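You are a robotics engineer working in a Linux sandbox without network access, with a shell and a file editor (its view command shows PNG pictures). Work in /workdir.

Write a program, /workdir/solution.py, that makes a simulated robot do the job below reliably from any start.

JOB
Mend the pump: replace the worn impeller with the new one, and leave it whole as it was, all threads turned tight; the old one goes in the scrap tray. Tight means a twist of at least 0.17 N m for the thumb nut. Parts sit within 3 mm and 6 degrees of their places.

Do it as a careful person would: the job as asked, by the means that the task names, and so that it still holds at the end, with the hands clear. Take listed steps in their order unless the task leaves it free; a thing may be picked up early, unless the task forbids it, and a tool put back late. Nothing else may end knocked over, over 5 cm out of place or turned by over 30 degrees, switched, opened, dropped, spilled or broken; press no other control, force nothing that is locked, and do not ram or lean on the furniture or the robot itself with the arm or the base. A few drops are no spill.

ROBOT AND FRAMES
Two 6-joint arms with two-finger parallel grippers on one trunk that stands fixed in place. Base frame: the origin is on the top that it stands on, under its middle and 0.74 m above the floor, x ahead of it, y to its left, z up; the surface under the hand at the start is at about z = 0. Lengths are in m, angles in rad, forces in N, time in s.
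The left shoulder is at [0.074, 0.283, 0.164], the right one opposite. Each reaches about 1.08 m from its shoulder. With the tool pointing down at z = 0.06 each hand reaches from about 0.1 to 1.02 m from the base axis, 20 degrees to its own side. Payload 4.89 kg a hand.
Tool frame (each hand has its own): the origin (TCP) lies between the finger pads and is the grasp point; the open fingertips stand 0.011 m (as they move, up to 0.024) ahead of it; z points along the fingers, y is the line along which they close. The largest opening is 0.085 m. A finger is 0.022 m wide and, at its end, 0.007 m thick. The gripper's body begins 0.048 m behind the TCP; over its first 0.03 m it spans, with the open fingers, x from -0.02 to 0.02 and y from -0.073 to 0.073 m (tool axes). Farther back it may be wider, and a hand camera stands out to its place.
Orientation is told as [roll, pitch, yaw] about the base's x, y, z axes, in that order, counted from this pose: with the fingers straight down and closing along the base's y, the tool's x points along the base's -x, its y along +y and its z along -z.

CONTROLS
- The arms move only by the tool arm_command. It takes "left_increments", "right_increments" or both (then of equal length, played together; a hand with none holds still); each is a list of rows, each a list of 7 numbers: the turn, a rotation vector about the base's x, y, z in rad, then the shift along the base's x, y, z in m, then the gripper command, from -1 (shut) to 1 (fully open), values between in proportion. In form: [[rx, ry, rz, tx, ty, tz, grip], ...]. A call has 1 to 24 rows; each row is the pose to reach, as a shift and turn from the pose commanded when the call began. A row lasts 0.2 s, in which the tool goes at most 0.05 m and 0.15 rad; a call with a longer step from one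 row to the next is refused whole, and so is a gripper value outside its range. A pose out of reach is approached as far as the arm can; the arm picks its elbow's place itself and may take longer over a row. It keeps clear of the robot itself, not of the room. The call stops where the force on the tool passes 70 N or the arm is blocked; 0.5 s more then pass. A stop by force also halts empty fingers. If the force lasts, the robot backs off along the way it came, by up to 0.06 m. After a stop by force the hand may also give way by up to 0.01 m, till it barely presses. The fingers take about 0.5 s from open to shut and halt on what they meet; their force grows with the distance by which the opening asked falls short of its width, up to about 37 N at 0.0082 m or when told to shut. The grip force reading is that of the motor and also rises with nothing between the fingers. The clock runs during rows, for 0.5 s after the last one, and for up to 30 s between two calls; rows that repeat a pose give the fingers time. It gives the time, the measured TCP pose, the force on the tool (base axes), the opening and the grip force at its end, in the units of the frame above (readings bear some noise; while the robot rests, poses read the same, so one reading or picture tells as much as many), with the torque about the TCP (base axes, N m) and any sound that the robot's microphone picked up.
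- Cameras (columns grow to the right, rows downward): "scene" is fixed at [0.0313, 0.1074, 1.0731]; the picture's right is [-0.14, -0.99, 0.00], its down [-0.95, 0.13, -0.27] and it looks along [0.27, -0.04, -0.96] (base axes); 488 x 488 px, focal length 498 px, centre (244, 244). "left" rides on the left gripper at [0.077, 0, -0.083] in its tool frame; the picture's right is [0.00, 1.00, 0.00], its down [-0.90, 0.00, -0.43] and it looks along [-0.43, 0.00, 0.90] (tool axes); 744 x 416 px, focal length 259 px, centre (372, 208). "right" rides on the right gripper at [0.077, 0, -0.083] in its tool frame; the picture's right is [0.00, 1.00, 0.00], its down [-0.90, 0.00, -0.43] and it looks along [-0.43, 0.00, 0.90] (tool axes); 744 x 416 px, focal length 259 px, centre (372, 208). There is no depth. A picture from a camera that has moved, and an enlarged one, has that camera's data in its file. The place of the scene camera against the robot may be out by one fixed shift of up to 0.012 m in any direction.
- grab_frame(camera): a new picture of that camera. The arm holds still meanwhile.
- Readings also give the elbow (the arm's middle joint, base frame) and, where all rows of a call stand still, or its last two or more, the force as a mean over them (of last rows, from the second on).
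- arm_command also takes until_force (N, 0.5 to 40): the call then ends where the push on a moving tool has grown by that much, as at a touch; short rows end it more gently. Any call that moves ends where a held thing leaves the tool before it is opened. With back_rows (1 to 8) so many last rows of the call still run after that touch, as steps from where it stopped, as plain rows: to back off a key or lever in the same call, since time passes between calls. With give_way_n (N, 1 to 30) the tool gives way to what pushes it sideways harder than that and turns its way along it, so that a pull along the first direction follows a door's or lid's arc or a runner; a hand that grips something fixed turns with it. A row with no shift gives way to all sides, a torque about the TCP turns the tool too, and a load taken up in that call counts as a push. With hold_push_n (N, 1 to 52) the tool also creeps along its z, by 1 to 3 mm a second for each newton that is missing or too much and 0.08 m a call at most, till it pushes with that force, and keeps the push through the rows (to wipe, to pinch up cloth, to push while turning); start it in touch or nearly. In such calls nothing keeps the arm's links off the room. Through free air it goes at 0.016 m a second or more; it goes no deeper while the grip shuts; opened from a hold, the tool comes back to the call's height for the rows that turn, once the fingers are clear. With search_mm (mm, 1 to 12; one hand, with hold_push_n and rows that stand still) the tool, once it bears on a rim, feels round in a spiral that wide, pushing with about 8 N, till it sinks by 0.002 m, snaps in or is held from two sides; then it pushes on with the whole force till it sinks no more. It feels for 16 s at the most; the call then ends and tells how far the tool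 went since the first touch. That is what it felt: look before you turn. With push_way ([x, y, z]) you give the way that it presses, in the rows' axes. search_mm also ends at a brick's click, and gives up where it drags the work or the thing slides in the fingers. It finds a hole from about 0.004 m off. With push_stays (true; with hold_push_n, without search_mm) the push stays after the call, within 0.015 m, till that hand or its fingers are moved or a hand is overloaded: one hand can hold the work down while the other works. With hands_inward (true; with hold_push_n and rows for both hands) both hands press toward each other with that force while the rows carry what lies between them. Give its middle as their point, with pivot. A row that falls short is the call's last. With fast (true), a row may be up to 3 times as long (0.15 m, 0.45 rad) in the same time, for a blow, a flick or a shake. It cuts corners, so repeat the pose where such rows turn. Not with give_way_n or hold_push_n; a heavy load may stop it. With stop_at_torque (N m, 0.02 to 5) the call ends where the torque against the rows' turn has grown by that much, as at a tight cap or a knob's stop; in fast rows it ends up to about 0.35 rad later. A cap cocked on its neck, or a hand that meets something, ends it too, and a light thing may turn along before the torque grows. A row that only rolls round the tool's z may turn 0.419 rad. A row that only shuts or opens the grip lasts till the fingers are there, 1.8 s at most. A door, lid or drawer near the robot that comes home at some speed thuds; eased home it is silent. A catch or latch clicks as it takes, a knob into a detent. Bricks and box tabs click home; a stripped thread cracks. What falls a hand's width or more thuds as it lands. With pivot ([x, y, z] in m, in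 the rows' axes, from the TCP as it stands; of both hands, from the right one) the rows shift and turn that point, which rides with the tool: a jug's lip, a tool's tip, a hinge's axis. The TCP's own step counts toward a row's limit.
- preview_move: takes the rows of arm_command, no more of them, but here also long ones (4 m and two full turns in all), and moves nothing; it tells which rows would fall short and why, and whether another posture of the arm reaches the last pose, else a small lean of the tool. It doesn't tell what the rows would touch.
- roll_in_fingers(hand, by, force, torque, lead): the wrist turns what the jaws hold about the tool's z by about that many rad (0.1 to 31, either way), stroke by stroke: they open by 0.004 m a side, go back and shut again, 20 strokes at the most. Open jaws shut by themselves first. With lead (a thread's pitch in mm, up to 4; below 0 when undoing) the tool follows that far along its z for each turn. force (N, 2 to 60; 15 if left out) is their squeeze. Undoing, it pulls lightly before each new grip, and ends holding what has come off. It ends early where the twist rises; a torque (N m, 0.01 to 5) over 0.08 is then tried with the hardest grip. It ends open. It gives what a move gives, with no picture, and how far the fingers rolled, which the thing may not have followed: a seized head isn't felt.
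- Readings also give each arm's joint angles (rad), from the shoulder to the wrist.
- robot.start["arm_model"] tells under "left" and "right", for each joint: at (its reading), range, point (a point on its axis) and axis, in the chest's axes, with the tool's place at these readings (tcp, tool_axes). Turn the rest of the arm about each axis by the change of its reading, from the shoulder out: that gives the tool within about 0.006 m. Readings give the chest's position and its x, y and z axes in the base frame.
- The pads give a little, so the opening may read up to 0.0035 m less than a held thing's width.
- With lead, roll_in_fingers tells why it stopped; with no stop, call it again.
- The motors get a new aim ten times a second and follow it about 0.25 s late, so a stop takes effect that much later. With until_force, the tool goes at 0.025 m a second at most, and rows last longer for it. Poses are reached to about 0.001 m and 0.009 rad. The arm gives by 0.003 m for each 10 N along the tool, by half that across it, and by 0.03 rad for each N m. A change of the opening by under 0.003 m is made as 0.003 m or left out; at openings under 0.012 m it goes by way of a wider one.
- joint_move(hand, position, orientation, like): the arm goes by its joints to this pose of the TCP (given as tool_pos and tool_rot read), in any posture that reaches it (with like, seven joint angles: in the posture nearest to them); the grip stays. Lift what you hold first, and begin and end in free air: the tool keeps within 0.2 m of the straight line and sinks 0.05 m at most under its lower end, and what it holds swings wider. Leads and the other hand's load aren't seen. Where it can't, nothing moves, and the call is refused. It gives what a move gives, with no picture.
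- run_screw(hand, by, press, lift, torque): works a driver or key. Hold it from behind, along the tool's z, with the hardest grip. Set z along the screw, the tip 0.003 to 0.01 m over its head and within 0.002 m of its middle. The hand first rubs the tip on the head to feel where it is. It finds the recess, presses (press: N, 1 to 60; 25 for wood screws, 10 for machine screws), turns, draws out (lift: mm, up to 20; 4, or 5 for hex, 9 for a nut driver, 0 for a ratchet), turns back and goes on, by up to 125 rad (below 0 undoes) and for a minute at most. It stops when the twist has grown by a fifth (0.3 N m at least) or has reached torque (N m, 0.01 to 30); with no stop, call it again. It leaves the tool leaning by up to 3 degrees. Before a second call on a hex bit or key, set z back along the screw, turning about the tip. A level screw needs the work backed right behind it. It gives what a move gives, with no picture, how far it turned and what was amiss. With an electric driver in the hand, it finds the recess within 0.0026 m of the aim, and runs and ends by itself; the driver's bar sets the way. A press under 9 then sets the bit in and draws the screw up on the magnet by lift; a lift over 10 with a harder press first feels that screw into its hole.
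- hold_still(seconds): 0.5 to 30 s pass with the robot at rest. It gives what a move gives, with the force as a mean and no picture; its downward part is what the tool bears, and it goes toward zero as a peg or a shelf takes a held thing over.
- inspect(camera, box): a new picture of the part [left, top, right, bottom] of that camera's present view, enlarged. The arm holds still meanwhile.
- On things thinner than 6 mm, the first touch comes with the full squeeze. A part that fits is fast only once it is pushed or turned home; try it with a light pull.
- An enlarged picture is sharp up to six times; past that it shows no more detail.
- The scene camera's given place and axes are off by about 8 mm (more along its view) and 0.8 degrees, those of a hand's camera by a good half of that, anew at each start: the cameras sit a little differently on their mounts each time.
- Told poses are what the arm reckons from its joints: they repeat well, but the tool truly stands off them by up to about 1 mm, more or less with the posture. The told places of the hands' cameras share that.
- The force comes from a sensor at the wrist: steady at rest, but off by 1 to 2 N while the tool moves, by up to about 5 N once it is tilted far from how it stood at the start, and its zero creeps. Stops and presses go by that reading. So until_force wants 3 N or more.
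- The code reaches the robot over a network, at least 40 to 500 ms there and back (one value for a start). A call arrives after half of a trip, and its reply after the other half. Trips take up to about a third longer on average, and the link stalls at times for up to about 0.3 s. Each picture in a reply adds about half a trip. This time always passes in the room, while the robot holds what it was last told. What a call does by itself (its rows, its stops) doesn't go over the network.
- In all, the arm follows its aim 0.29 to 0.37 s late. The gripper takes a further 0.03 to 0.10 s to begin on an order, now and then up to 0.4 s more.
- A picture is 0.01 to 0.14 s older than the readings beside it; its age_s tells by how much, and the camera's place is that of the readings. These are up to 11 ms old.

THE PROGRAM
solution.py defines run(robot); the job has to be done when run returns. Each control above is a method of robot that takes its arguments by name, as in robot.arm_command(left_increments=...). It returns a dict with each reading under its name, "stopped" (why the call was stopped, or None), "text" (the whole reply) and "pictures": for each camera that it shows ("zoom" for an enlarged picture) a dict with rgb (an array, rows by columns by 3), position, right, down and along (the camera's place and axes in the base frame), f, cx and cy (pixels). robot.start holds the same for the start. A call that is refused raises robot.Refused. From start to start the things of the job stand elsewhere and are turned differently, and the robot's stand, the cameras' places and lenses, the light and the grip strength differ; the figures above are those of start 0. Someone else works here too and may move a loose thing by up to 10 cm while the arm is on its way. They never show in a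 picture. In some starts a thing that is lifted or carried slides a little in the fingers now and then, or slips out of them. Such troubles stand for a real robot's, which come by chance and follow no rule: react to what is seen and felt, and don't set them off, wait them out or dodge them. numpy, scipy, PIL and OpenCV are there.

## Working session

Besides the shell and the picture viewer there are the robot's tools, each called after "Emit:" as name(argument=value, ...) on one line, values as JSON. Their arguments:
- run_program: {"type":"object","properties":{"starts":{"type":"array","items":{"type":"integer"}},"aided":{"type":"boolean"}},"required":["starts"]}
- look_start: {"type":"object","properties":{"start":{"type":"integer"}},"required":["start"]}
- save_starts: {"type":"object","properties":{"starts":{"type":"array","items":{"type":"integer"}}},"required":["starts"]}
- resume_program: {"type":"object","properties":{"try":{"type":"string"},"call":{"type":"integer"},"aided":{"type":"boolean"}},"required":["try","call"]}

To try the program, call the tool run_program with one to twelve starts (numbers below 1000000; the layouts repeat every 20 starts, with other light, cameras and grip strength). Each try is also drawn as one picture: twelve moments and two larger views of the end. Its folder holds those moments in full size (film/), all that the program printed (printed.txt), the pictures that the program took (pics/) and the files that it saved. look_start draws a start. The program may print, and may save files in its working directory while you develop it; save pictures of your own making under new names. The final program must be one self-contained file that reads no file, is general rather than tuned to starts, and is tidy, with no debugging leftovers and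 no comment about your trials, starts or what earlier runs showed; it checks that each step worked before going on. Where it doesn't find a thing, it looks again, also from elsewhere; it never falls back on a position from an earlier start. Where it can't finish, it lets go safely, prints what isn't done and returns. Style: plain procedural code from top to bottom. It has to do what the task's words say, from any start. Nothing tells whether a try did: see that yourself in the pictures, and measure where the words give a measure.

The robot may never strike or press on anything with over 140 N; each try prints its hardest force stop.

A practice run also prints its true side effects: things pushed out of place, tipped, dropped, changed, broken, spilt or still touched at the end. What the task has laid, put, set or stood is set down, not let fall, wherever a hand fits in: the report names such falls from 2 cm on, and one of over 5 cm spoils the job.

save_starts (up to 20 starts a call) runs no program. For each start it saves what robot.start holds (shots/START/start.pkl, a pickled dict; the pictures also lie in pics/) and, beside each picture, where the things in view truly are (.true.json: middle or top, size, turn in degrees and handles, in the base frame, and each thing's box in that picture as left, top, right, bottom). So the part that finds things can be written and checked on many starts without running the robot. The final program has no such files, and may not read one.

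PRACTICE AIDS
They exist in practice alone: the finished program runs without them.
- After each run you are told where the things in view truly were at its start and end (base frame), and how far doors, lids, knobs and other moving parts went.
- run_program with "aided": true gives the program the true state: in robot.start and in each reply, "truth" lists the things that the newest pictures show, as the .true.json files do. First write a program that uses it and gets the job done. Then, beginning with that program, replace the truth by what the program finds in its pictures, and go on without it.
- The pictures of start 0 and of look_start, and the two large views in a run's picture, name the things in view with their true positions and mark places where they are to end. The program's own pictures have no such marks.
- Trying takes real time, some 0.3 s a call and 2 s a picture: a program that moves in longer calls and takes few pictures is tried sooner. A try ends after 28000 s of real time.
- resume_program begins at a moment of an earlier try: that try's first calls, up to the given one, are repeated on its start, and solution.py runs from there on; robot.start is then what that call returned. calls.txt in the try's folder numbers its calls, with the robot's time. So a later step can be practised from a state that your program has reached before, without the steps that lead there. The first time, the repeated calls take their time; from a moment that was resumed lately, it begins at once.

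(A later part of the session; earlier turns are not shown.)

```bash
cd /workdir/dev; cat p4_handling.py
```

```text
# ---------------------------------------------------------------- looking for things

STATIONS = [(hand, np.array([x, y * SIDE[hand]])) for x, y in ((0.42, 0.2), (0.62, 0.1), (0.25, 0.2)) for hand in SIDE]


def strain(hand, xy):
    """How badly a place suits a hand: best is half a metre from its arm's base and well away from the other's."""
    return abs(distance(xy, arm_base(hand)) - 0.5) + 3 * max(0.35 - distance(xy, arm_base(OTHER[hand])), 0.0)


def hands_by_reach(xy):
    return sorted(SIDE, key=lambda hand: strain(hand, xy))


def look_round(hand, spot, z):
    """Wide pictures to three sides from above a spot."""
    rest(OTHER[hand])
    rise(hand, z)
    poses = [aloft(hand, upright(spot, z, neutral_yaw(hand, spot) + turn), z) for turn in (-2.1, 0.0, 2.1)]
    return [photo(hand) for pose in poses if can_go(hand, pose) and swing(hand, pose)]


def survey():
    """Look over the table, from more places if need be, till the pump, the tray and the new impeller are found."""
    for hand in SIDE:
        rise(hand, 0.5)
    for hand in sorted(SIDE, key=lambda hand: -position(hand)[1] * SIDE[hand]):
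        rest(hand)
    views = []
    for pair in range(0, len(STATIONS), 2):
        for hand, spot in STATIONS[pair:pair + 2]:
            views += look_round(hand, spot, 0.52)
        rest(hand)
        views.append(photo("scene"))
        places = read_table(views)
        if all(place is not None for place in places):
            return places
    raise Trouble("the pump, the tray or the new impeller was not found")


def stand_off(hand):
    """How far the hand keeps beside what it looks at, to see past its load."""
    return 0.09 if state.load[hand] else 0.0


def find(hand, guess, yaw, pattern, size, others=(), z=TRAVEL_Z):
    """Look from above for a thing that may have been moved, from other sides too; give its xy, or None."""
    rest(OTHER[hand])
    for turn in (0.0, 2.1, -2.1, 1.05, -1.05):
        look = nearest_yaw(hand, guess, yaw + turn)
        pose = aloft(hand, upright(guess[:2] + stand_off(hand) * heading(look), 0.0, look), TRAVEL_Z if turn else z)
        if approach(hand, pose):
            for reach in (0.02, 0.13):
                middle = locate(close_up(hand, guess, size + reach), pattern, guess, reach, others)
                if middle is not None and np.abs(middle - guess).max() < reach - 0.002:
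                    return middle[:2]
    return None


def pinpoint(hand, guess, z, yaw, read, size):
    """Look at a thing from opposite sides; give where the lines of sight cross and its heading, or None."""
    views, sightings = [], []
    for count, eighths in enumerate((0, 4, 2, 6, 1, 5, 3, 7)):
        look = nearest_yaw(hand, guess, yaw + eighths * np.pi / 4)
        if approach(hand, upright(guess[:2] + 0.8 * stand_off(hand) * heading(look), z, look)):
            view = close_up(hand, guess, size + 0.01)
            sighting = read(view, guess)
            if sighting is not None:
                views.append(view)
                sightings.append(sighting)
        if count % 2 and len(views) >= 2:
            points, axes = zip(*sightings)
            note("pinpoint", crossing(views, points), np.degrees(axes)) #DEV
            return crossing(views, points), np.angle(np.exp(2j * np.array(axes)).sum()) / 2
    return None


def find_pump(hand, yaw):
    pattern, z = (STRAINER_RIM, RIM_Z) if state.strainer.place == "pump" else (FLANGE, FLANGE_Z)
    for _ in range(4):
        before = state.pump.xy
        found = find(hand, at(before, z), yaw, pattern, 0.075)
        if found is None:
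            break
        state.pump.xy = found
        if distance(before, found) < 0.02:
            return
    raise Trouble("the pump was not found")


def measure_pump(hand, read, level, yaw):
    """Measure the pump's middle and heading exactly, by what lies on it at that level."""
    load = state.load[hand]
    rest(OTHER[hand])
    for attempt in range(3):
        if attempt or not load:
            find_pump(hand, yaw)
        found = pinpoint(hand, at(state.pump.xy, level), CARRY_Z + (load.hold if load else 0.025), yaw, read, 0.052)
        if found is not None and abs(found[0][2] - level) < 0.003:
            state.pump.xy = found[0][:2]
            state.pump.heading += wrap(found[1] - state.pump.heading, np.pi)
            note("pump", state.pump.xy, np.degrees(state.pump.heading)) #DEV
            return
    raise Trouble("the pump could not be measured")


def stud(side):
    return state.pump.xy + side * STUD_RADIUS * heading(state.pump.heading)


def views_from(hand, stations, half):
    """Pictures of the pump's top from stations given as (twist, step ahead, step aside, height)."""
    views = []
    for turn, ahead, aside, z in stations:
        yaw = neutral_yaw(hand, state.pump.xy) + turn
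        if approach(hand, upright(state.pump.xy + ahead * heading(yaw) + aside * heading(yaw + np.pi / 2), z, yaw)):
            views.append(close_up(hand, at(state.pump.xy, NUT_TOP), half))
    return views


def inspect_pump(hand):
    """Measure the closed pump from all round: its middle, and its heading by the spout."""
    jaws(hand, OPEN)
    for start in (-2.36, -2.7, -2.0):
        find_pump(hand, neutral_yaw(hand, state.pump.xy) + start)
        guess = at(state.pump.xy, RIM_Z)
        views = views_from(hand, [(start + k * np.pi / 2, 0, 0, 0.26) for k in range(4)], 0.11)
        points = [locate(view, STRAINER_RIM, guess, 0.025) for view in views]
        if len(points) == 4 and all(point is not None for point in points):
            middle, = fit_mount(hand, [(view, 0, project(view, point)) for view, point in zip(views, points)], [guess])
            spout = locate_spout(views, middle)
            if spout is not None:
                state.pump.xy, state.pump.heading = middle[:2], spout - np.pi / 2
                note("pump", state.pump.xy, np.degrees(state.pump.heading)) #DEV
                return
    raise Trouble("the pump's spout was not found")


def calibrate(hand):
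    """Correct a hand's camera on the two nuts, whose height is known."""
    stations = np.array([(-2.4, 0, 0, 0.29), (-1.2, -0.04, 0.03, 0.29), (0, 0, -0.04, 0.29), (1.2, 0.04, 0, 0.29),
                         (2.4, 0, 0.03, 0.29), (2.4, 0, 0, 0.22), (1.2, 0.02, 0.03, 0.22), (0, 0, 0, 0.22),
                         (-1.2, 0, -0.02, 0.22), (-2.4, 0.02, 0, 0.22)])
    jaws(hand, OPEN)
    for turn in (0.0, 0.3, -0.3):
        find_pump(hand, neutral_yaw(hand, state.pump.xy) + stations[0, 0])
        marks, sightings = [at(stud(side), NUT_TOP) for side in (1, -1)], []
        for view in views_from(hand, stations + [turn, 0, 0, 0], 0.075):
            points = [locate(view, NUT_FACE, mark, 0.018) for mark in marks]
            sightings += [(view, k, project(view, point)) for k, point in enumerate(points) if point is not None]
        if len(sightings) >= 10:
            first, second = fit_mount(hand, sightings, marks)
            if abs(distance(first, second) - 2 * STUD_RADIUS) < 0.0015:
                state.pump.xy, state.pump.heading = (first + second)[:2] / 2, bearing(first - second)
                note("pump", state.pump.xy, np.degrees(state.pump.heading), distance(first, second)) #DEV
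                return
    raise Trouble("the nuts were not found")


def examine(part, guess):
    """Look at a place from four sides; give how the part lies there, or None."""
    for hand, height in product(hands_by_reach(guess), (0.09, 0.16, 0.25)):
        z = max(guess[2] + height, 0.24 if distance(guess, state.pump.xy) < 0.22 else 0.0)
        yaws = neutral_yaw(hand, guess) + np.linspace(-2.36, 2.36, 13)
        poses = [upright(guess[:2] - (0.01 + 0.55 * (z - guess[2])) * heading(yaw), z, yaw) for yaw in yaws]
        poses = [pose for pose in poses if room(hand, pose) > 0.01]
        if len(poses) < 4:
            continue
        poses = [poses[k] for k in np.linspace(0, len(poses) - 1, 4).round().astype(int)]
        rest(OTHER[hand])
        jaws(hand, OPEN)
        rise(hand)
        views = [close_up(hand, guess, part.size + 0.025) for pose in poses if approach(hand, pose)]
        if len(views) >= 2:
            return fit_shape(views, part, guess)
    return None


def search(part):
    """Look for a part from above where it was last, then from elsewhere; give how it lies."""
    ruled_out = [at(other.xy, other.foot + other.half) for other in state.parts
                 if other.tint == part.tint and other is not part]
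    views = []
    for hand, spot in [(hands_by_reach(part.xy)[0], part.xy)] + STATIONS:
        jaws(hand, OPEN)
        views += look_round(hand, spot, 0.45)
        hide_leaflet(views)
        for _ in range(2 if len(views) > 1 else 0):
            guess = likeliest_place(views, part, ruled_out)
            if guess is None:
                break
            lie = examine(part, guess)
            if lie is not None:
                return lie
            ruled_out.append(guess)
    raise Trouble("the %s was not found" % part.name)


# ---------------------------------------------------------------- taking and putting

def grasp(part, foot, turn, by_handle, yaw, cocked):
    """The TCP and rotation of a tool on a part's handle or underside, turned by yaw and cocked about its jaws' line."""
    aside, level = (0.0, part.hold - FINGER_LENGTH) if by_handle else part.underside[:2]
    frame = turn * Rotation.from_rotvec(UP * yaw)
    tool = frame * Rotation.from_rotvec([0.0, np.pi * by_handle + cocked, 0.0])
    past = 0.007 * abs(np.sin(cocked))
    level += (1 if by_handle else -1) * (0.011 * abs(np.sin(cocked)) + past * np.cos(cocked))
    return foot + frame.apply([0.0, aside, level]) + (past - FINGER_LENGTH) * tool.apply(UP), tool


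def standing_pose(hand, part, foot, yaw):
    """The pose in which a hand stands its load upright."""
    return as_pose(hand, *grasp(part, foot, Rotation.identity(), True, yaw, part.cocked))


def holds(hand, width):
    return abs(reading(hand, "opening") - width) < 0.003


def grip(hand, width, pose):
    """Come in along the tool's axis and shut the jaws; tell whether they hold something of that width."""
    jaws(hand, width + 0.013)
    settle(hand, drawn_back(pose, 0.03))
    if feel_to(hand, pose[0]) > 0.003:
        return False
    settle(hand, pose)
    jaws(hand, 0.0)
    note("grip", position(hand), reading(hand, "opening")) #DEV
    return holds(hand, width)


def load_with(hand, part):
    state.load[hand], part.place, part.gripped = part, "hand", reading(hand, "opening")


def lift(hand, part, cocked=0.0, square=True):
    """Draw a gripped part up gently; tell whether it came."""
    load_with(hand, part)
    part.in_hand, part.cocked, part.square = part.heading - tool_yaw(hand), cocked, square
    return feel_to(hand, position(hand) + 0.025 * UP, 10) < 0.004


def let_go(hand, place="astray"):
    """Open the jaws a little and draw back; a load is left in that place."""
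    part, state.load[hand] = state.load[hand], None
    if part:
        part.place, part.heading = place, tool_yaw(hand) + part.in_hand
        part.xy = drawn_back(pose_of(hand), -FINGER_LENGTH)[0][:2]
    if state.grip[hand] == -1:
        jaws(hand, reading(hand, "opening") + 0.013)
    shift(hand, -0.045 * orientation(hand).apply(UP))


def choose_grip(point, yaw, period, hands=SIDE):
    """A hand, and a yaw a whole number of periods from the given one, for coming down onto a point; or None.

    Grips are preferred with which the wrist can go on to turn the given yaw into the pump's heading."""
    for margin, hand in product((0.025, 0.005), [hand for hand in hands_by_reach(point) if hand in hands]):
        neutral = neutral_yaw(hand, point)
        turns = wrap(yaw + np.arange(0, 2 * np.pi - 0.01, period) - neutral)
        later = wrap(neutral + turns - yaw + state.pump.heading - neutral_yaw(hand, state.pump.xy))
        for turn in turns[np.argsort(np.abs(np.abs(turns) - np.pi / 2) + 2 * (np.abs(later) > 2.4))]:
            pose = upright(point, point[2], neutral + turn)
            if abs(turn) <= TWIST_LIMIT and room(hand, pose) > margin:
                rest(OTHER[hand])
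                if can_reach(hand, pose):
                    return hand, pose[1]
    return None


def pick_up(part):
    """Take a part from where it was put aside; give the hand that holds it, or None."""
    others = [other.xy for other in state.parts if other.place == "aside" and other is not part]
    choice = choose_grip(at(part.xy, part.hold), part.heading, part.period)
    if choice is not None:
        hand, yaw = choice
        jaws(hand, OPEN)
        before = part.xy
        found = find(hand, at(before, min(part.face, part.size)), yaw, part.pattern, part.size, others)
        near = found is not None and distance(before, found) < 0.02
        sighting = pinpoint(hand, at(found, part.face), part.hold + 0.045, yaw, part.read, part.size) if near else None
        if sighting is not None and abs(sighting[0][2] - part.face) < 0.003:
            if part.symmetry:
                turned_by = wrap(sighting[1] - part.heading, part.symmetry)
                part.heading, yaw = part.heading + turned_by, nearest_yaw(hand, before, yaw + turned_by)
            if grip(hand, part.width, upright(sighting[0], part.hold, yaw)) and lift(hand, part):
                return hand
            let_go(hand)
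    part.place = "astray"
    return None


def free_spots(hand, part):
    """Places on the bare mat where a part can stand and be taken again, the best first."""
    spots = table_sheet(0.0)[::4, ::4, :2].reshape(-1, 2)
    from_pump, reach, from_other_arm, from_post = cdist([state.pump.xy, arm_base(hand), arm_base(OTHER[hand]), (0, 0)], spots)
    spare = [ndimage.distance_transform_edt(state.bare)[::4, ::4].ravel() * TABLE_CELL - 0.058,
             from_pump - 0.17, reach - 0.27, 0.8 - reach, from_other_arm - 0.27, from_post - 0.16]
    for other in [other for other in state.parts if other.place == "aside"] + [state.tray]:
        spare.append(np.linalg.norm(spots - other.xy, axis=1) - (0.17 if "strainer" in (part.name, other.name) else 0.09))
    spare = np.min(spare, axis=0)
    cost = from_pump + 0.5 * np.abs(reach - 0.45) - 6 * np.minimum(spare, 0.035)
    return spots[spare > 0][np.argsort(cost[spare > 0])]


def set_down(hand, pose, place):
    """Lower the load till it touches what lies under it at about that pose, and let it go."""
    if not (travel(hand, pose) and swing(hand, raised(pose, pose[0][2] + 0.024))):
        raise Trouble("the %s could not be brought to its place" % state.load[hand].name)
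    if feel_to(hand, pose[0] - 0.012 * UP) < 0.002:
        raise Trouble("the %s met no ground" % state.load[hand].name)
    note("down", state.load[hand].name, position(hand)) #DEV
    let_go(hand, place)


def put_aside(hand):
    part, refused = state.load[hand], []
    rest(OTHER[hand])
    for xy in free_spots(hand, part):
        if len(refused) > 8:
            break
        if any(distance(xy, other) < 0.08 for other in refused):
            continue
        yaw = nearest_yaw(hand, xy, tool_yaw(hand), np.pi)
        pose = standing_pose(hand, part, at(xy, 0.0), yaw)
        poses = [upright(xy, part.hold, neutral_yaw(hand, xy) + turn) for turn in np.linspace(-2.4, 2.4, 7)]
        if min(room(hand, way) for way in [pose, drawn_back(pose, 0.045), *poses]) < 0.03:
            continue
        look = upright(xy + stand_off(hand) * heading(yaw), TRAVEL_Z, yaw)
        if can_reach(hand, pose) and can_reach(hand, look) and travel(hand, look):
            if locate(photo(hand), BARE_MAT, at(xy, 0.0), 0.002) is not None:
                part.foot = 0.0
                return set_down(hand, pose, "aside")
        refused.append(xy)
    raise Trouble("there is no room for the %s" % part.name)


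# ---------------------------------------------------------------- parts that have gone astray

def plan_grips(part, foot, turn):
    """Ways to take a part as it lies, as (hand, pose, by the handle, cocked); the plainest and roomiest first."""
    lowest = (foot + turn.apply(np.vstack(part.shape)))[:, 2].min()
    plans = []
    for by_handle, yaw, cocked in product((True, False), np.arange(0, 6.28, part.period), np.radians([0, 20, -20, 33, 45, 65, 90, -90])):
        point, tool = grasp(part, foot, turn, by_handle, yaw, cocked)
        wide = 0.013 + (part.width if by_handle else part.underside[2]) / 2
        fingertips = point + tool.apply(list(product((-0.011, 0.011), (-wide, wide), [FINGER_LENGTH - 0.002])))
        leaning = np.arccos(np.clip(-tool.apply(UP)[2], -1, 1))
        if leaning > 0.65 or fingertips[:, 2].min() < lowest + 0.002 or abs(cocked) > 0.8 and part.underside[0] and not by_handle:
            continue
        passes = 0 if by_handle and abs(cocked) < 0.8 else 1 + by_handle
        for hand in SIDE:
            pose = as_pose(hand, point, tool)
            space = min(room(hand, way) for way in [pose, *way_in(hand, pose)])
            cost = passes + 0.6 * abs(cocked) + 0.3 * (cocked < 0) + 0.3 * leaning - 20 * min(space, 0.03)
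            if space > 0:
                plans.append((cost + strain(hand, point) + state.luck.uniform(0, 0.2 * part.misses),
                              hand, pose, by_handle, cocked))
    return [plan[1:] for plan in sorted(plans, key=lambda plan: plan[0])]


def meetings(giver, part, by_handle, cocked):
    """Poses (giver's, taker's) in which both hands lean alike and hold a part by its two ends."""
    held = grasp(part, STILL, Rotation.identity(), by_handle, 0.0, cocked)[1]
    spots = ((0.5, 0.0, 0.3), (0.5, 0.0, 0.42), (0.6, 0.0, 0.48))
    for spot, side, yaw in product(spots, SIDE[giver] * np.radians([120, 60, 90]), (np.pi, 0.0)):
        tool = attitude(side + np.pi * (cocked >= 0), np.cross(UP, at(heading(side), 0.0)) * (np.pi - abs(cocked)) / 2)
        yield (as_pose(giver, *grasp(part, np.array(spot), tool * held.inv(), by_handle, 0.0, cocked)),
               as_pose(OTHER[giver], *grasp(part, np.array(spot), tool * held.inv(), not by_handle, yaw, 0.0)))


def pass_over(giver, part, by_handle, cocked):
    """Let the other hand take a part by its free end."""
    taker = OTHER[giver]
    rest(taker)
    rise(giver)
    for offer, pose in meetings(giver, part, by_handle, cocked):
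        if min(room(giver, offer), room(taker, pose)) < 0.03 or not is_free(giver, offer):
            continue
        move(giver, offer)
        if not (is_free(taker, drawn_back(pose, 0.1)) and can_go(taker, drawn_back(pose, 0.1), pose)):
            continue
        move(taker, drawn_back(pose, 0.1))
        if grip(taker, part.underside[2] if by_handle else part.width, pose):
            state.load[giver] = None
            load_with(taker, part)
            let_go(giver)
            move(giver, drawn_back(offer, 0.1))
            return rest(giver)
        let_go(taker)
        rest(taker)
        break
    raise Trouble("the %s could not be passed to the other hand" % part.name)


def gather(part):
    """Find a part wherever and however it lies and get its handle into a hand; give that hand, or None."""
    foot, turn = search(part)
    axis, middle = turn.apply(UP), foot + part.half * turn.apply(UP)
    part.xy, part.heading = middle[:2], yaw_and_lean(turn * FINGERS_DOWN)[0]
    if part.name != "nut" and axis[2] > 0.9 and np.linalg.norm(middle - at(state.pump.xy, part.seat + part.half)) < 0.007:
        part.place = "pump"
        return None
    if abs(axis[2]) > 0.988:
        axis = np.sign(axis[2]) * UP
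    across = np.cross(axis, turn.apply([1.0, 0.0, 0.0]) if part.name == "cover" or abs(axis[2]) == 1 else -UP)
    across /= np.linalg.norm(across)
    turn = Rotation.from_matrix(np.c_[np.cross(across, axis), across, axis])
    for hand, pose, by_handle, cocked in plan_grips(part, middle - part.half * axis, turn)[:80]:
        rest(OTHER[hand])
        if not (can_reach(hand, pose) and travel(hand, way_in(hand, pose)[0])):
            continue
        note("gather", part.name, hand, pose, by_handle, cocked) #DEV
        width = part.width if by_handle else part.underside[2]
        jaws(hand, width + 0.013)
        move(hand, way_in(hand, pose)[1])
        passed = not by_handle or abs(cocked) > 0.8
        if not (grip(hand, width, pose) and lift(hand, part, 0.0 if passed else cocked, axis[2] == 1 and cocked == 0)):
            let_go(hand)
            break
        part.misses, part.doubt = 0, STILL
        while not by_handle or abs(cocked) > 0.8:
            pass_over(hand, part, by_handle, cocked)
            hand, by_handle, cocked = OTHER[hand], not by_handle, 0.0
        return hand
    part.misses, part.doubt = part.misses + 1, axis
    return None


def take(part):
    """Get a part's handle into a hand, wherever the part is; give that hand."""
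    for _ in range(7):
        if state.reply["time_s"] > PATIENCE:
            break
        hand = {"pump": part.take_off, "aside": pick_up}.get(part.place, gather)(part)
        if hand:
            return hand
    raise Trouble("the %s could not be taken" % part.name)
```

```bash
cd /workdir/dev; cat p5_job.py; cat p9_dev.py; cat build.py; cat x4.py
```

```text
# ---------------------------------------------------------------- setting parts on the pump

def unload(hand):
    """Ease off till the hand neither presses nor pulls."""
    for _ in range(6):
        if abs(upward_force(hand)) < 2.5:
            break
        shift(hand, upward_force(hand) / 3000 * UP)


def comes_away(hand):
    """Try what is held with a light pull; if it stays fast, go back."""
    before = upward_force(hand)
    shift(hand, 0.003 * UP)
    note("try", before, upward_force(hand), position(hand)[2]) #DEV
    if before - upward_force(hand) < 2.5:
        return True
    shift(hand, -0.003 * UP)
    return False


def line_up(hand, part):
    """Hold a part over the pump's axis, turned as it sat there or else by half a turn; tell whether the arm can do that.

    The hand's camera shows how the part lies in the fingers."""
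    face = position(hand) - (part.hold - part.face) * UP
    sighting = part.read(close_up(hand, face, part.size), face) if part.symmetry else None
    if sighting is not None:
        part.in_hand += wrap(sighting[1] - tool_yaw(hand) - part.in_hand, part.symmetry)
    yaw, neutral = state.pump.heading - part.in_hand if part.symmetry else tool_yaw(hand), neutral_yaw(hand, state.pump.xy)
    for turn in wrap(np.array([yaw, yaw + np.pi]) - neutral):
        pose = upright(state.pump.xy, position(hand)[2], neutral + turn)
        if abs(turn) <= TWIST_LIMIT and approach(hand, pose):
            settle(hand, pose)
            return True
    return False


def lower_into_place(hand, part, clearance, slack):
    """Feel a part down onto its seat, searching a little if it bears on something; tell whether it got there."""
    home = part.seat + part.hold
    if not (line_up(hand, part) and line_up(hand, part)):
        return False
    peek(hand) #DEV
    settle(hand, raised(pose_of(hand), home + clearance))
    z = touch_down(hand, home - 0.004)
    note("lower", part.name, position(hand), reading(hand, "wrist_force")) #DEV
    if z > home + slack:
        send(hand, [(STILL, STILL)] * 2, search_mm=4, hold_push_n=8)
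        note("searched", position(hand), reading(hand, "wrist_force")) #DEV
    return position(hand)[2] < home + slack


def fit(part, put_on):
    """Take a part and put it on the pump; where that fails, stand it on the mat and take it anew."""
    for _ in range(5):
        hand = take(part)
        if part.square and put_on(hand, part):
            return hand
        put_aside(hand)
    raise Trouble("the %s did not go into its place" % part.name)


def remove(part):
    if part.place != "aside":
        put_aside(take(part))


# ---------------------------------------------------------------- the strainer

def pinch_poses(hand):
    """Poses for holding the pump down by its spout, leaning out from under the flange; the plainest first."""
    spout = state.pump.heading + np.pi / 2
    out = at(heading(spout), 0.0)
    for swing, tip in product((0.0, 0.35, -0.35, 0.7, -0.7), (0.5, 0.33, 0.7)):
        tool = Rotation.from_rotvec(out * swing) * attitude(spout + np.pi, np.cross(UP, out) * tip)
        yield as_pose(hand, at(state.pump.xy, SPOUT_Z) + 0.061 * out - 0.013 * tool.apply(UP), tool)


def pull_pose(hand, strainer):
    """Round the strainer's knob, with the camera on the side away from the spout."""
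    neutral = neutral_yaw(hand, state.pump.xy)
    turn = np.clip(wrap(state.pump.heading + np.pi / 2 - neutral), -2.4, 2.4)
    return upright(state.pump.xy, strainer.seat + strainer.hold, neutral + turn)


def plan_pulls(strainer):
    """Ways to stand for the pull as (puller, poses of both hands, order of arrival), the roomiest and plainest first."""
    plans = []
    for puller, holder in OTHER.items():
        wound = abs(wrap(state.pump.heading - np.pi / 2 - neutral_yaw(holder, state.pump.xy)))
        for rank, pinch in enumerate(pinch_poses(holder)):
            poses = {puller: pull_pose(puller, strainer), holder: pinch}
            space = min(min(room(holder, way, pump=False), gap(arm_balls(holder, way), arm_balls(puller, poses[puller])))
                        for way in way_in(holder, pinch) + [pinch])
            for first, second in OTHER.items():
                waiting = arm_balls(first, way_in(first, poses[first])[1] if first == holder else poses[first])
                passing = min(gap(arm_balls(second, way), waiting) for way in arc(second, rest_pose(second), way_in(second, poses[second])[0], 8))
                cost = 0.0007 * rank + 0.003 * wound - min(space, 0.02) - min(passing, 0.01) + 0.001 * (first == holder)
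                if space > 0:
                    plans.append((cost, puller, poses, (first, second)))
    return [plan[1:] for plan in sorted(plans, key=lambda plan: plan[0])]


def take_stations(puller, poses, order):
    """Bring the puller round the knob and the holder to above the spout; tell whether that worked."""
    pull, pinch = poses[puller], poses[OTHER[puller]]
    for hand in order:
        path = way_in(hand, poses[hand])[:2]
        if not can_go(hand, *path, *([] if hand == puller else [pinch])):
            return False
        jaws(hand, 0.05 if hand == puller else 0.035)
        for way in path:
            move(hand, way)
        if hand == puller:
            move(hand, drawn_back(pull, 0.046))
            if locate(photo(hand), STRAINER_RIM, at(state.pump.xy, RIM_Z), 0.004) is None:
                return False
            settle(hand, drawn_back(pull, 0.03))
            if feel_to(hand, pull[0]) > 0.003:
                return False
    return can_go(OTHER[puller], pinch)


def pull_free(hand, strainer):
    """Grip the knob and pull harder step by step till the snap lets go."""
    jaws(hand, 0.0)
    start = position(hand)[2]
    for _ in range(30):
        if not holds(hand, strainer.width) or upward_force(hand) < -50:
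            break
        shift(hand, 0.0015 * UP)
        note("pull", position(hand)[2], upward_force(hand)) #DEV
        if position(hand)[2] > start + 0.004 and upward_force(hand) > -6:
            return True
    unload(hand)
    return False


def hold_and_pull(puller, pinch, strainer):
    holder = OTHER[puller]
    move(holder, drawn_back(pinch, 0.03))
    done = feel_to(holder, pinch[0], 5) < 0.006 and 0.009 < jaws(holder, 0.0) < 0.019 and pull_free(puller, strainer)
    jaws(holder, 0.035)
    for way in way_in(holder, pinch)[::-1]:
        move(holder, way)
    if can_go(holder, rest_pose(holder)):
        rest(holder)
    return done and holds(puller, strainer.width) and lift(puller, strainer)


def pull_off(strainer):
    """Pull the strainer off with one hand while the other holds the pump down."""
    looker = hands_by_reach(state.pump.xy)[0]
    inspect_pump(looker)
    for attempt in range(12):
        plans = plan_pulls(strainer)
        if not plans:
            break
        puller = plans[attempt % len(plans)][0]
        if attempt or puller != looker:
            inspect_pump(puller)
        plans = [plan for plan in plan_pulls(strainer) if plan[0] == puller] or plans
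        puller, poses, order = plans[attempt % len(plans)]
        note("plan", puller, poses[OTHER[puller]], order) #DEV
        if order[0] != puller:
            rest(puller)
        strainer.heading = state.pump.heading
        if take_stations(puller, poses, order) and hold_and_pull(puller, poses[OTHER[puller]], strainer):
            if not can_go(OTHER[puller], rest_pose(OTHER[puller])):
                clear_hands()
            return puller
        let_go(puller, "pump")
        clear_hands()
    raise Trouble("the strainer did not come off")


def snap_on(hand, strainer):
    """Set the strainer on the pump, press it home and try it with a light pull."""
    measure_pump(hand, read_nuts, NUT_TOP, nearest_yaw(hand, state.pump.xy, state.pump.heading + np.pi / 2, np.pi))
    if not lower_into_place(hand, strainer, 0.064, 0.006):
        return False
    for _ in range(24):
        shift(hand, -0.0015 * UP)
        note("press", position(hand)[2], upward_force(hand), state.reply.get("heard")) #DEV
        if state.reply.get("heard") or upward_force(hand) > 50:
            break
    unload(hand)
    return not comes_away(hand)


def fit_strainer(strainer):
    let_go(fit(strainer, snap_on), "pump")


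# ---------------------------------------------------------------- the thumb nuts
# The thread is some 40 rad long. With these strokes a nut leaves it in mid-stroke, while it is held.

STROKE = 5.0
FAST_STROKES = 7
LEAD = 0.001 / (2 * np.pi)
PRESS = 0.01
TIGHT = 0.27


def spin(hand, angle, step=0.4):
    """Turn a nut along its thread; tell whether it grew stiff on the way."""
    stopped = roll(hand, angle, angle * LEAD, step, stop_at_torque=0.08)
    note("spin", angle, position(hand), reading(hand, "wrist_force"), turning_torque(hand), reading(hand, "opening"), (stopped or "")[:60]) #DEV
    return stopped is not None


def reach_for(nut):
    """Bring an open hand to above a nut on its stud."""
    hand = hands_by_reach(state.pump.xy)[0]
    jaws(hand, OPEN)
    measure_pump(hand, read_cover, COVER_Z, neutral_yaw(hand, state.pump.xy) + STROKE / 2)
    nut.xy = stud(nut.side)
    move(hand, upright(nut.xy, 0.225, tool_yaw(hand)))
    return hand


def release(hand, nut):
    """Open the jaws round a nut on its stud. Fingers that have slid down on it first come up clear of the cover's knob."""
    sunk = nut.foot + nut.hold - position(hand)[2]
    if sunk > 0.0012:
        jaws(hand, nut.width + 0.004)
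        shift(hand, sunk * UP)
    jaws(hand, nut.width + 0.013)


def regrip(hand, nut, turn):
    """Let go of a nut on its stud, see where it is while the wrist winds to that twist, and grip it again."""
    release(hand, nut)
    found = pinpoint(hand, at(nut.xy, nut.foot + nut.face), position(hand)[2], tool_yaw(hand), nut.read, nut.size)
    if found is None:
        raise Trouble("a nut was lost from sight")
    nut.xy, nut.foot = found[0][:2], found[0][2] - nut.face
    yaw = neutral_yaw(hand, nut.xy) + turn
    move(hand, upright(position(hand), position(hand)[2], yaw))
    settle(hand, upright(nut.xy, nut.foot + nut.hold, yaw))
    jaws(hand, 0.0)
    if not holds(hand, nut.width):
        raise Trouble("a nut was missed")


def turn_and_try(hand):
    spin(hand, STROKE / 8, step=0.1)
    return comes_away(hand)


def unscrew(nut):
    """Turn a nut off its stud. Pressing on it keeps the pump from turning along while it is tight."""
    hand, stiff = reach_for(nut), nut.strokes == 0
    for _ in range(FAST_STROKES + 10):
        regrip(hand, nut, -STROKE / 2)
        if stiff:
            shift(hand, -PRESS * UP, step=0.003)
            roll(hand, 1.3, step=0.055)
            unload(hand)
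            stiff = False
        elif nut.strokes < FAST_STROKES:
            stiff = spin(hand, STROKE)
            nut.strokes += not stiff
        elif any(turn_and_try(hand) for _ in range(8)):
            if lift(hand, nut):
                return hand
            let_go(hand, "pump")
            return None
    raise Trouble("a nut did not come off")


def find_stud(hand, side):
    """Where the tip of a bare stud is; the pump is looked for anew if it is not where it was."""
    yaw = neutral_yaw(hand, stud(side)) + np.pi / 2
    rest(OTHER[hand])
    for _ in range(3):
        found = pinpoint(hand, at(stud(side), STUD_Z), CARRY_Z + 0.04, yaw, round_reader(STUD, 0.005), 0.035)
        if found is not None and distance(found[0], stud(side)) < 0.004:
            return found[0][:2]
        find_pump(hand, yaw)
        measure_pump(hand, read_cover, COVER_Z, yaw)
    raise Trouble("a stud was not found")


def start_thread(hand, nut):
    """Feel a nut onto its stud and give it a first turn, trying a little to each side; tell whether the thread took it."""
    tip = find_stud(hand, nut.side)
    yaw, above, lowest = neutral_yaw(hand, tip) + STROKE / 2, STUD_Z + nut.hold + 0.016, nut.seat + nut.hold
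    for ahead, aside in ((0, 0), (1, 0), (-1, 0), (0, 1), (0, -1)):
        xy = tip + 0.0011 * (ahead * heading(yaw) + aside * heading(yaw + np.pi / 2))
        move(hand, upright(xy, position(hand)[2], yaw))
        peek(hand) #DEV
        settle(hand, upright(xy, above, yaw))
        if touch_down(hand, lowest) > lowest + 0.001:
            note("stud", ahead, aside, position(hand), reading(hand, "wrist_force")) #DEV
            for _ in range(3):
                spin(hand, -STROKE / 3, step=0.15)
            if not comes_away(hand):
                state.load[hand], nut.place = None, "pump"
                nut.xy, nut.foot, nut.strokes = xy, nut.seat + 0.005, FAST_STROKES - 1
                return True
        feel_to(hand, at(xy, above), 10)
    return False


def tighten(hand):
    """Press on the nut, so that the pump stays, and turn it till the torque is reached."""
    shift(hand, -PRESS * UP, step=0.003)
    torques = []
    while len(torques) < 36 and (len(torques) < 3 or np.mean(torques[-3:]) < TIGHT):
        roll(hand, -0.04)
        torques.append(turning_torque(hand))
    note("tight", torques, upward_force(hand)) #DEV
    unload(hand)
    return np.mean(torques[-3:]) >= TIGHT


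def fit_nut(nut):
    hand = reach_for(nut) if nut.place == "pump" else fit(nut, start_thread)
    for _ in range(FAST_STROKES + 4):
        regrip(hand, nut, STROKE / 2)
        nut.strokes -= 1
        if nut.strokes > 0:
            stiff = spin(hand, -STROKE)
        else:
            stiff = any(spin(hand, -STROKE / 2, step=0.11) for _ in range(2))
        if stiff:
            regrip(hand, nut, 0.5)
            if nut.foot < nut.seat + 0.0015 and tighten(hand):
                release(hand, nut)
                return let_go(hand)
    raise Trouble("a nut did not turn tight")


# ---------------------------------------------------------------- the cover and the impellers

def lift_out(part):
    """Lift out a part that sits loose on the pump's axis; the jaws close across the line of the studs."""
    hand = hands_by_reach(state.pump.xy)[0]
    if part.name == "worn impeller":
        hand = (choose_grip(at(state.tray.xy, part.hold), 0.0, part.period) or [hand])[0]
    read, level = (read_cover, COVER_Z) if part.name == "cover" else (read_chamber, GASKET_Z)
    jaws(hand, OPEN)
    measure_pump(hand, read, level, nearest_yaw(hand, state.pump.xy, state.pump.heading, np.pi))
    part.heading = state.pump.heading
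    yaw = nearest_yaw(hand, state.pump.xy, state.pump.heading, np.pi)
    if grip(hand, part.width, upright(state.pump.xy, part.seat + part.hold, yaw)) and lift(hand, part):
        return hand
    let_go(hand, "pump")
    return None


def scrap(worn):
    """Set the worn impeller down in the tray, and see that it stands there."""
    for _ in range(6):
        hand = take(worn)
        choice = choose_grip(at(state.tray.xy, worn.hold), 0.0, worn.period, [hand])
        if choice is None:
            put_aside(hand)
            continue
        for _ in range(3):
            before = state.tray.xy
            found = find(hand, at(before, 0.008), choice[1], TRAY, 0.09, z=CARRY_Z + worn.hold)
            if found is None:
                raise Trouble("the tray was not found")
            state.tray.xy = found
            if distance(before, found) < 0.02:
                break
        set_down(hand, standing_pose(hand, worn, at(found, 0.004), choice[1]), "tray")
        if locate(close_up(hand, at(worn.xy, 0.01), 0.05), IN_TRAY, at(worn.xy, 0.01), 0.01) is not None:
            return
    raise Trouble("the worn impeller is not in the tray")


def seat_loosely(hand, part):
    measure_pump(hand, read_chamber, GASKET_Z, nearest_yaw(hand, state.pump.xy, state.pump.heading + np.pi / 2, np.pi))
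    return lower_into_place(hand, part, 0.032, 0.003)


def fit_loose_part(part):
    let_go(fit(part, seat_loosely), "pump")


# ---------------------------------------------------------------- the job

def make_part(name, shape, seat, **facts):
    """A part's heights count from its foot, which stands at seat on the pump.

    face is the level that read looks at and hold that of the TCP on its handle, which has that width; underside tells
    where else it can be gripped, as (step from the axis, level, width). It looks the same after a turn by symmetry,
    and can be gripped anew after one by period. Its heading is the pump's while it sits there."""
    usual = dict(place="pump", xy=np.zeros(2), foot=seat, half=np.vstack(shape)[:, 2].max() / 2, heading=0.0, in_hand=0.0,
                 symmetry=None, period=np.pi / 6, misses=0, doubt=STILL)
    return SimpleNamespace(name=name, shape=shape, seat=seat, **{**usual, **facts})


def make_parts():
    nut = dict(shape=NUT_SHAPE, seat=0.154, tint="shiny", size=0.026, pattern=NUT_FACE, read=round_reader(NUT_FACE, 0.008),
               face=0.026, hold=0.040, width=0.0225, underside=(0.0, 0.012, 0.0125), take_off=unscrew, strokes=0)
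    impeller = dict(shape=IMPELLER_SHAPE, seat=0.137, size=0.035, read=round_reader(HUB_FACE, 0.008),
                    face=0.024, hold=0.039, width=0.014, underside=(0.0, 0.011, 0.043), take_off=lift_out)
    return [make_part("strainer", STRAINER_SHAPE, 0.131, tint="blue", size=0.075, pattern=STRAINER_RIM, read=read_strainer,
                      face=0.054, hold=0.083, width=0.0295, underside=(0.051, 0.02, 0.003), take_off=pull_off,
                      symmetry=np.pi / 12),
            make_part("nut", side=1, **nut),
            make_part("nut", side=-1, **nut),
            make_part("cover", COVER_SHAPE, 0.150, tint="black", size=0.056, pattern=COVER_PLATE, read=read_cover,
                      face=0.002, hold=0.030, width=0.028, underside=(0.0, 0.012, 0.056), take_off=lift_out,
                      symmetry=np.pi, period=np.pi),
            make_part("worn impeller", tint="olive", pattern=WORN_DISC, **impeller),
            make_part("new impeller", tint="orange", pattern=IMPELLER_DISC, place="astray", **impeller)]


def begin(robot):
    state.robot, state.reply, state.luck = robot, robot.start, np.random.default_rng(0)
    state.grip, state.load, state.parts = dict.fromkeys(SIDE, 1.0), dict.fromkeys(SIDE), make_parts()
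    state.strainer = state.parts[0]
    state.mount = {camera: mount_of(camera, picture) for camera, picture in robot.start["pictures"].items()}
    state.gain = dict.fromkeys(state.mount, np.ones(3, np.float32))


def find_things(new):
    pump, tray, new.xy = survey()
    state.pump = SimpleNamespace(xy=pump, heading=0.0)
    state.tray = SimpleNamespace(name="tray", xy=tray)


def calibrate_cameras(*nuts):
    for hand in hands_by_reach(state.pump.xy)[::-1]:
        calibrate(hand)
    for nut in nuts:
        nut.xy = stud(nut.side)


def stand_back():
    """After a mishap: let go, put down what is carried, and bring the hands to rest."""
    for hand in sorted(SIDE, key=lambda hand: state.load[hand] is not None):
        if state.load[hand]:
            put_aside(hand)
        elif position(hand)[2] < TRAVEL_Z - 0.01 or state.grip[hand] == -1:
            let_go(hand)
    clear_hands()


def give_up():
    """Stand back; if that fails, lower what is still held till it touches, and let go there."""
    try:
        stand_back()
    except (Trouble, state.robot.Refused):
        for hand in [hand for hand in SIDE if state.load[hand]]:
            for _ in range(8):
                if feel_to(hand, position(hand) - 0.06 * UP) > 0.003:
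                    break
            let_go(hand)
        clear_hands()


def run(robot):
    begin(robot)
    strainer, first_nut, second_nut, cover, worn, new = state.parts
    steps = [("find the things", find_things, new),
             ("take off the strainer", remove, strainer),
             ("measure the pump", calibrate_cameras, first_nut, second_nut),
             ("undo the first nut", remove, first_nut),
             ("undo the second nut", remove, second_nut),
             ("lift off the cover", remove, cover),
             ("put the worn impeller in the scrap tray", scrap, worn),
             ("fit the new impeller", fit_loose_part, new),
             ("put the cover back", fit_loose_part, cover),
             ("tighten the second nut", fit_nut, second_nut),
             ("tighten the first nut", fit_nut, first_nut),
             ("snap the strainer on", fit_strainer, strainer),
             ("clear the hands", clear_hands)]
    steps = resume(steps) #DEV
    for count, (_, step, *things) in enumerate(steps):
        stage(steps, count) #DEV
        for attempt in range(5):
            try:
                if attempt:
                    stand_back()
                step(*things)
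                break
            except (Trouble, robot.Refused) as trouble:
                traceback.print_exc(file=sys.stdout) #DEV
                print("Trouble: %s." % trouble)
        else:
            print("Not done: %s." % "; ".join(name for name, *_ in steps[count:]))
            try:
                give_up()
            except (Trouble, robot.Refused) as trouble:
                print("The hands could not be cleared: %s." % trouble)
            return
    print("The pump is mended.")


import pickle, sys, traceback, base64, copy
np.set_printoptions(precision=4, suppress=True, linewidth=250)
DEV = SimpleNamespace(verbose=False, calls=0, pics=[], notes=[], stages={}, truth={}, last={}, parts=None)
RESUME = None
STOP = None
NAMES = {id(v): k for k, v in list(globals().items()) if isinstance(v, tuple) and k.isupper()}


def fmt(a):
    if isinstance(a, (float, np.floating)): return "%.4g" % a
    if isinstance(a, tuple) and id(a) in NAMES: return NAMES[id(a)]
    if isinstance(a, (tuple, list)): return "(" + " ".join(map(fmt, a)) + ")"
    return str(a)


def note(*a):
    print("%4d %6.1f" % (DEV.calls, state.reply["time_s"]), *map(fmt, a))


class Spy:
    def __init__(self, robot):
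        self.r, self.start, self.Refused = robot, robot.start, robot.Refused

    def __getattr__(self, name):
        def call(**kw):
            DEV.calls += 1
            if __import__("time").time() - DEV.t0 > 5400: print("Not done: dev cap"); raise SystemExit
            reply = getattr(self.r, name)(**kw)
            if name in ("grab_frame", "inspect"):
                DEV.pics.append(dict(call=DEV.calls, camera=kw["camera"], zoom=name == "inspect", truth=reply.get("truth"),
                                     where=[f.name for f in traceback.extract_stack()[:-1]][-6:],
                                     read={k: v for k, v in state.reply.items() if k not in ("pictures", "text", "truth")},
                                     mount=state.mount[kw["camera"]], gain=state.gain[kw["camera"]]))
                seen = {}
                for x in reply.get("truth") or []:
                    seen.setdefault(x["name"], []).append((x.get("centre", x.get("top")), x.get("yaw"), x.get("tilt")))
                for k, v in seen.items():
                    old = DEV.last.setdefault(k, [])
                    for w in v:
                        if not any(np.abs(np.subtract(w[0], o[0])).max() < 0.0025 and abs((w[2] or 0) - (o[2] or 0)) < 2 for o in old[-3:]) and w[0][2] < 0.19:
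                            old.append(w); note("      TRUE", k, *w)
            elif name == "preview_move":
                if "would fall short" in reply["text"]: note("preview", reply["text"][:170])
            else:
                if DEV.verbose:
                    for h in SIDE:
                        if h + "_increments" in kw:
                            note("   call", h, len(kw[h + "_increments"]), np.array(reply[h + "_tool_pos"]), np.array(reply[h + "_wrist_force"]), np.array(reply[h + "_torque"]), reply[h + "_opening"], (reply["stopped"] or "")[:70], [f.name for f in traceback.extract_stack()[:-2]][-3:])
                if reply.get("heard"): note("HEARD", reply["heard"])
                if reply["stopped"] and "as much as was asked" not in reply["stopped"]: note("STOPPED", reply["stopped"][:200])
            return reply
        return call


def peek(hand):
    part = state.load[hand]
    close_up(hand, position(hand) + (part.hold - part.face) * orientation(hand).apply(UP), part.size)
    DEV.pics[-1]["part"] = part.name
    names = {"nut": "thumb nut", "cover": "pump cover", "strainer": "pump strainer"}
    T = [x for x in DEV.pics[-1]["truth"] or [] if x["name"] == names.get(part.name, part.name)]
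    if T:
        x = min(T, key=lambda x: np.linalg.norm(x["centre"] - position(hand)))
        note("HELD", part.name, np.round(orientation(hand).inv().apply(x["centre"] - position(hand)) * 1000, 1), "tilt", x["tilt"],
             "yaw", round(np.degrees(wrap(np.radians(x["yaw"]) - tool_yaw(hand))), 1), reading(hand, "opening"))


def plain(x):
    return {k: v for k, v in vars(x).items() if k not in ("read", "pattern", "take_off", "shape")}


def stage(steps, count):
    note("=====", steps[count][0])
    DEV.stages[steps[count][0]] = (DEV.calls, pickle.dumps(dict(
        state={k: v for k, v in vars(state).items() if k not in ("robot", "reply", "parts", "strainer", "load", "scores")},
        parts=[plain(p) for p in state.parts])))
    pickle.dump(dict(pics=DEV.pics, stages=DEV.stages), open("log.pkl", "wb"))
    if STOP and steps[count][0].startswith(STOP): raise SystemExit


def resume(steps):
    if RESUME is None: return steps
    name, DEV.calls, blob = RESUME
    saved = pickle.loads(base64.b64decode(blob))
    vars(state).update(saved["state"])
    for p, v in zip(state.parts, saved["parts"]): vars(p).update(v)
    return steps[[s[0] for s in steps].index(name):]


plain_run = run


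def run(robot):
    OUT, sys.stdout = sys.stdout, open("notes.txt", "w", buffering=1)
    DEV.t0 = __import__("time").time()
    try:
        plain_run(Spy(robot))
    except SystemExit:
        pass
    except Exception:
        traceback.print_exc(file=sys.stdout)
    finally:
        pickle.dump(dict(pics=DEV.pics, stages=DEV.stages), open("log.pkl", "wb"))
        print("END", DEV.calls, state.reply["time_s"], int(__import__("time").time() - DEV.t0))
        sys.stdout.close()
        sys.stdout = sys.__stdout__ if OUT is None else OUT
        print("".join([l for l in open("notes.txt") if l.startswith(("Trouble", "Not done", "The pump", "END", "The hands")) or "Error" in l])[:500])
import sys,pickle,base64,re
P=['p1_motion.py','p2_vision.py','p3_parts.py','p3b_lying.py','p4_handling.py','p5_job.py']
s=''.join(open('/workdir/dev/'+p).read().rstrip('\n')+'\n\n\n' for p in P).rstrip('\n')+'\n'
a=dict(x.split('=',1) for x in sys.argv[1:] if '=' in x)
if 'final' in sys.argv:
    s=''.join(l for l in s.splitlines(True) if not l.rstrip().endswith('#DEV'))
else:
    s+=open('/workdir/dev/p9_dev.py').read()
    if 'stop' in a: s=s.replace('STOP = None','STOP = %r'%a['stop'])
    if 'resume' in a:
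        st=pickle.load(open('/workdir/runs/%s/log.pkl'%a['resume'],'rb'))['stages']
        k=[k for k in st if k.startswith(a['at'])][0]
        s=s.replace('RESUME = None','RESUME = %r'%((k,st[k][0],base64.b64encode(st[k][1]).decode()),)); print('resume call',st[k][0])
    if 'extra' in a: s+=open('/workdir/dev/'+a['extra']).read()
open('/workdir/solution.py','w').write(s); compile(s,'solution.py','exec'); print(len(s.splitlines()),'lines')

plain_move, plain_stage = move, stage
DEV.todo, DEV.now = None, None
def stage(steps, count):
    if DEV.todo is None:
        DEV.rng = np.random.default_rng(int(abs(state.robot.start["pictures"]["scene"]["rgb"].astype(float).sum())) % 100000)
        names = ["take off the strainer", "undo the first nut", "lift off the cover", "put the worn", "fit the new", "put the cover", "tighten the first", "snap the"]
        DEV.todo = list(DEV.rng.choice(names, 3, replace=False, p=np.array([1, .5, 1.3, 1.7, 1.7, 1.3, .5, 1]) / 9))
        print("Trouble plan:", DEV.todo)
    DEV.now = any(steps[count][0].startswith(n) for n in DEV.todo)
    plain_stage(steps, count)
def move(hand, pose):
    part = state.load[hand]
    if DEV.now and part and distance(position(hand), pose[0]) > 0.08:
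        DEV.now = False
        way = arc(hand, pose_of(hand), pose, 10)[DEV.rng.integers(0, 10)]
        plain_move(hand, way)
        note("DROP", part.name, position(hand))
        state.robot.arm_command(**{hand + "_increments": [[0, 0, 0, 0, 0, 0, float(min(1, (reading(hand, "opening") + 0.012) / 0.0425 - 1))]]})
        jaws(hand, 0.0)
    plain_move(hand, pose)
```

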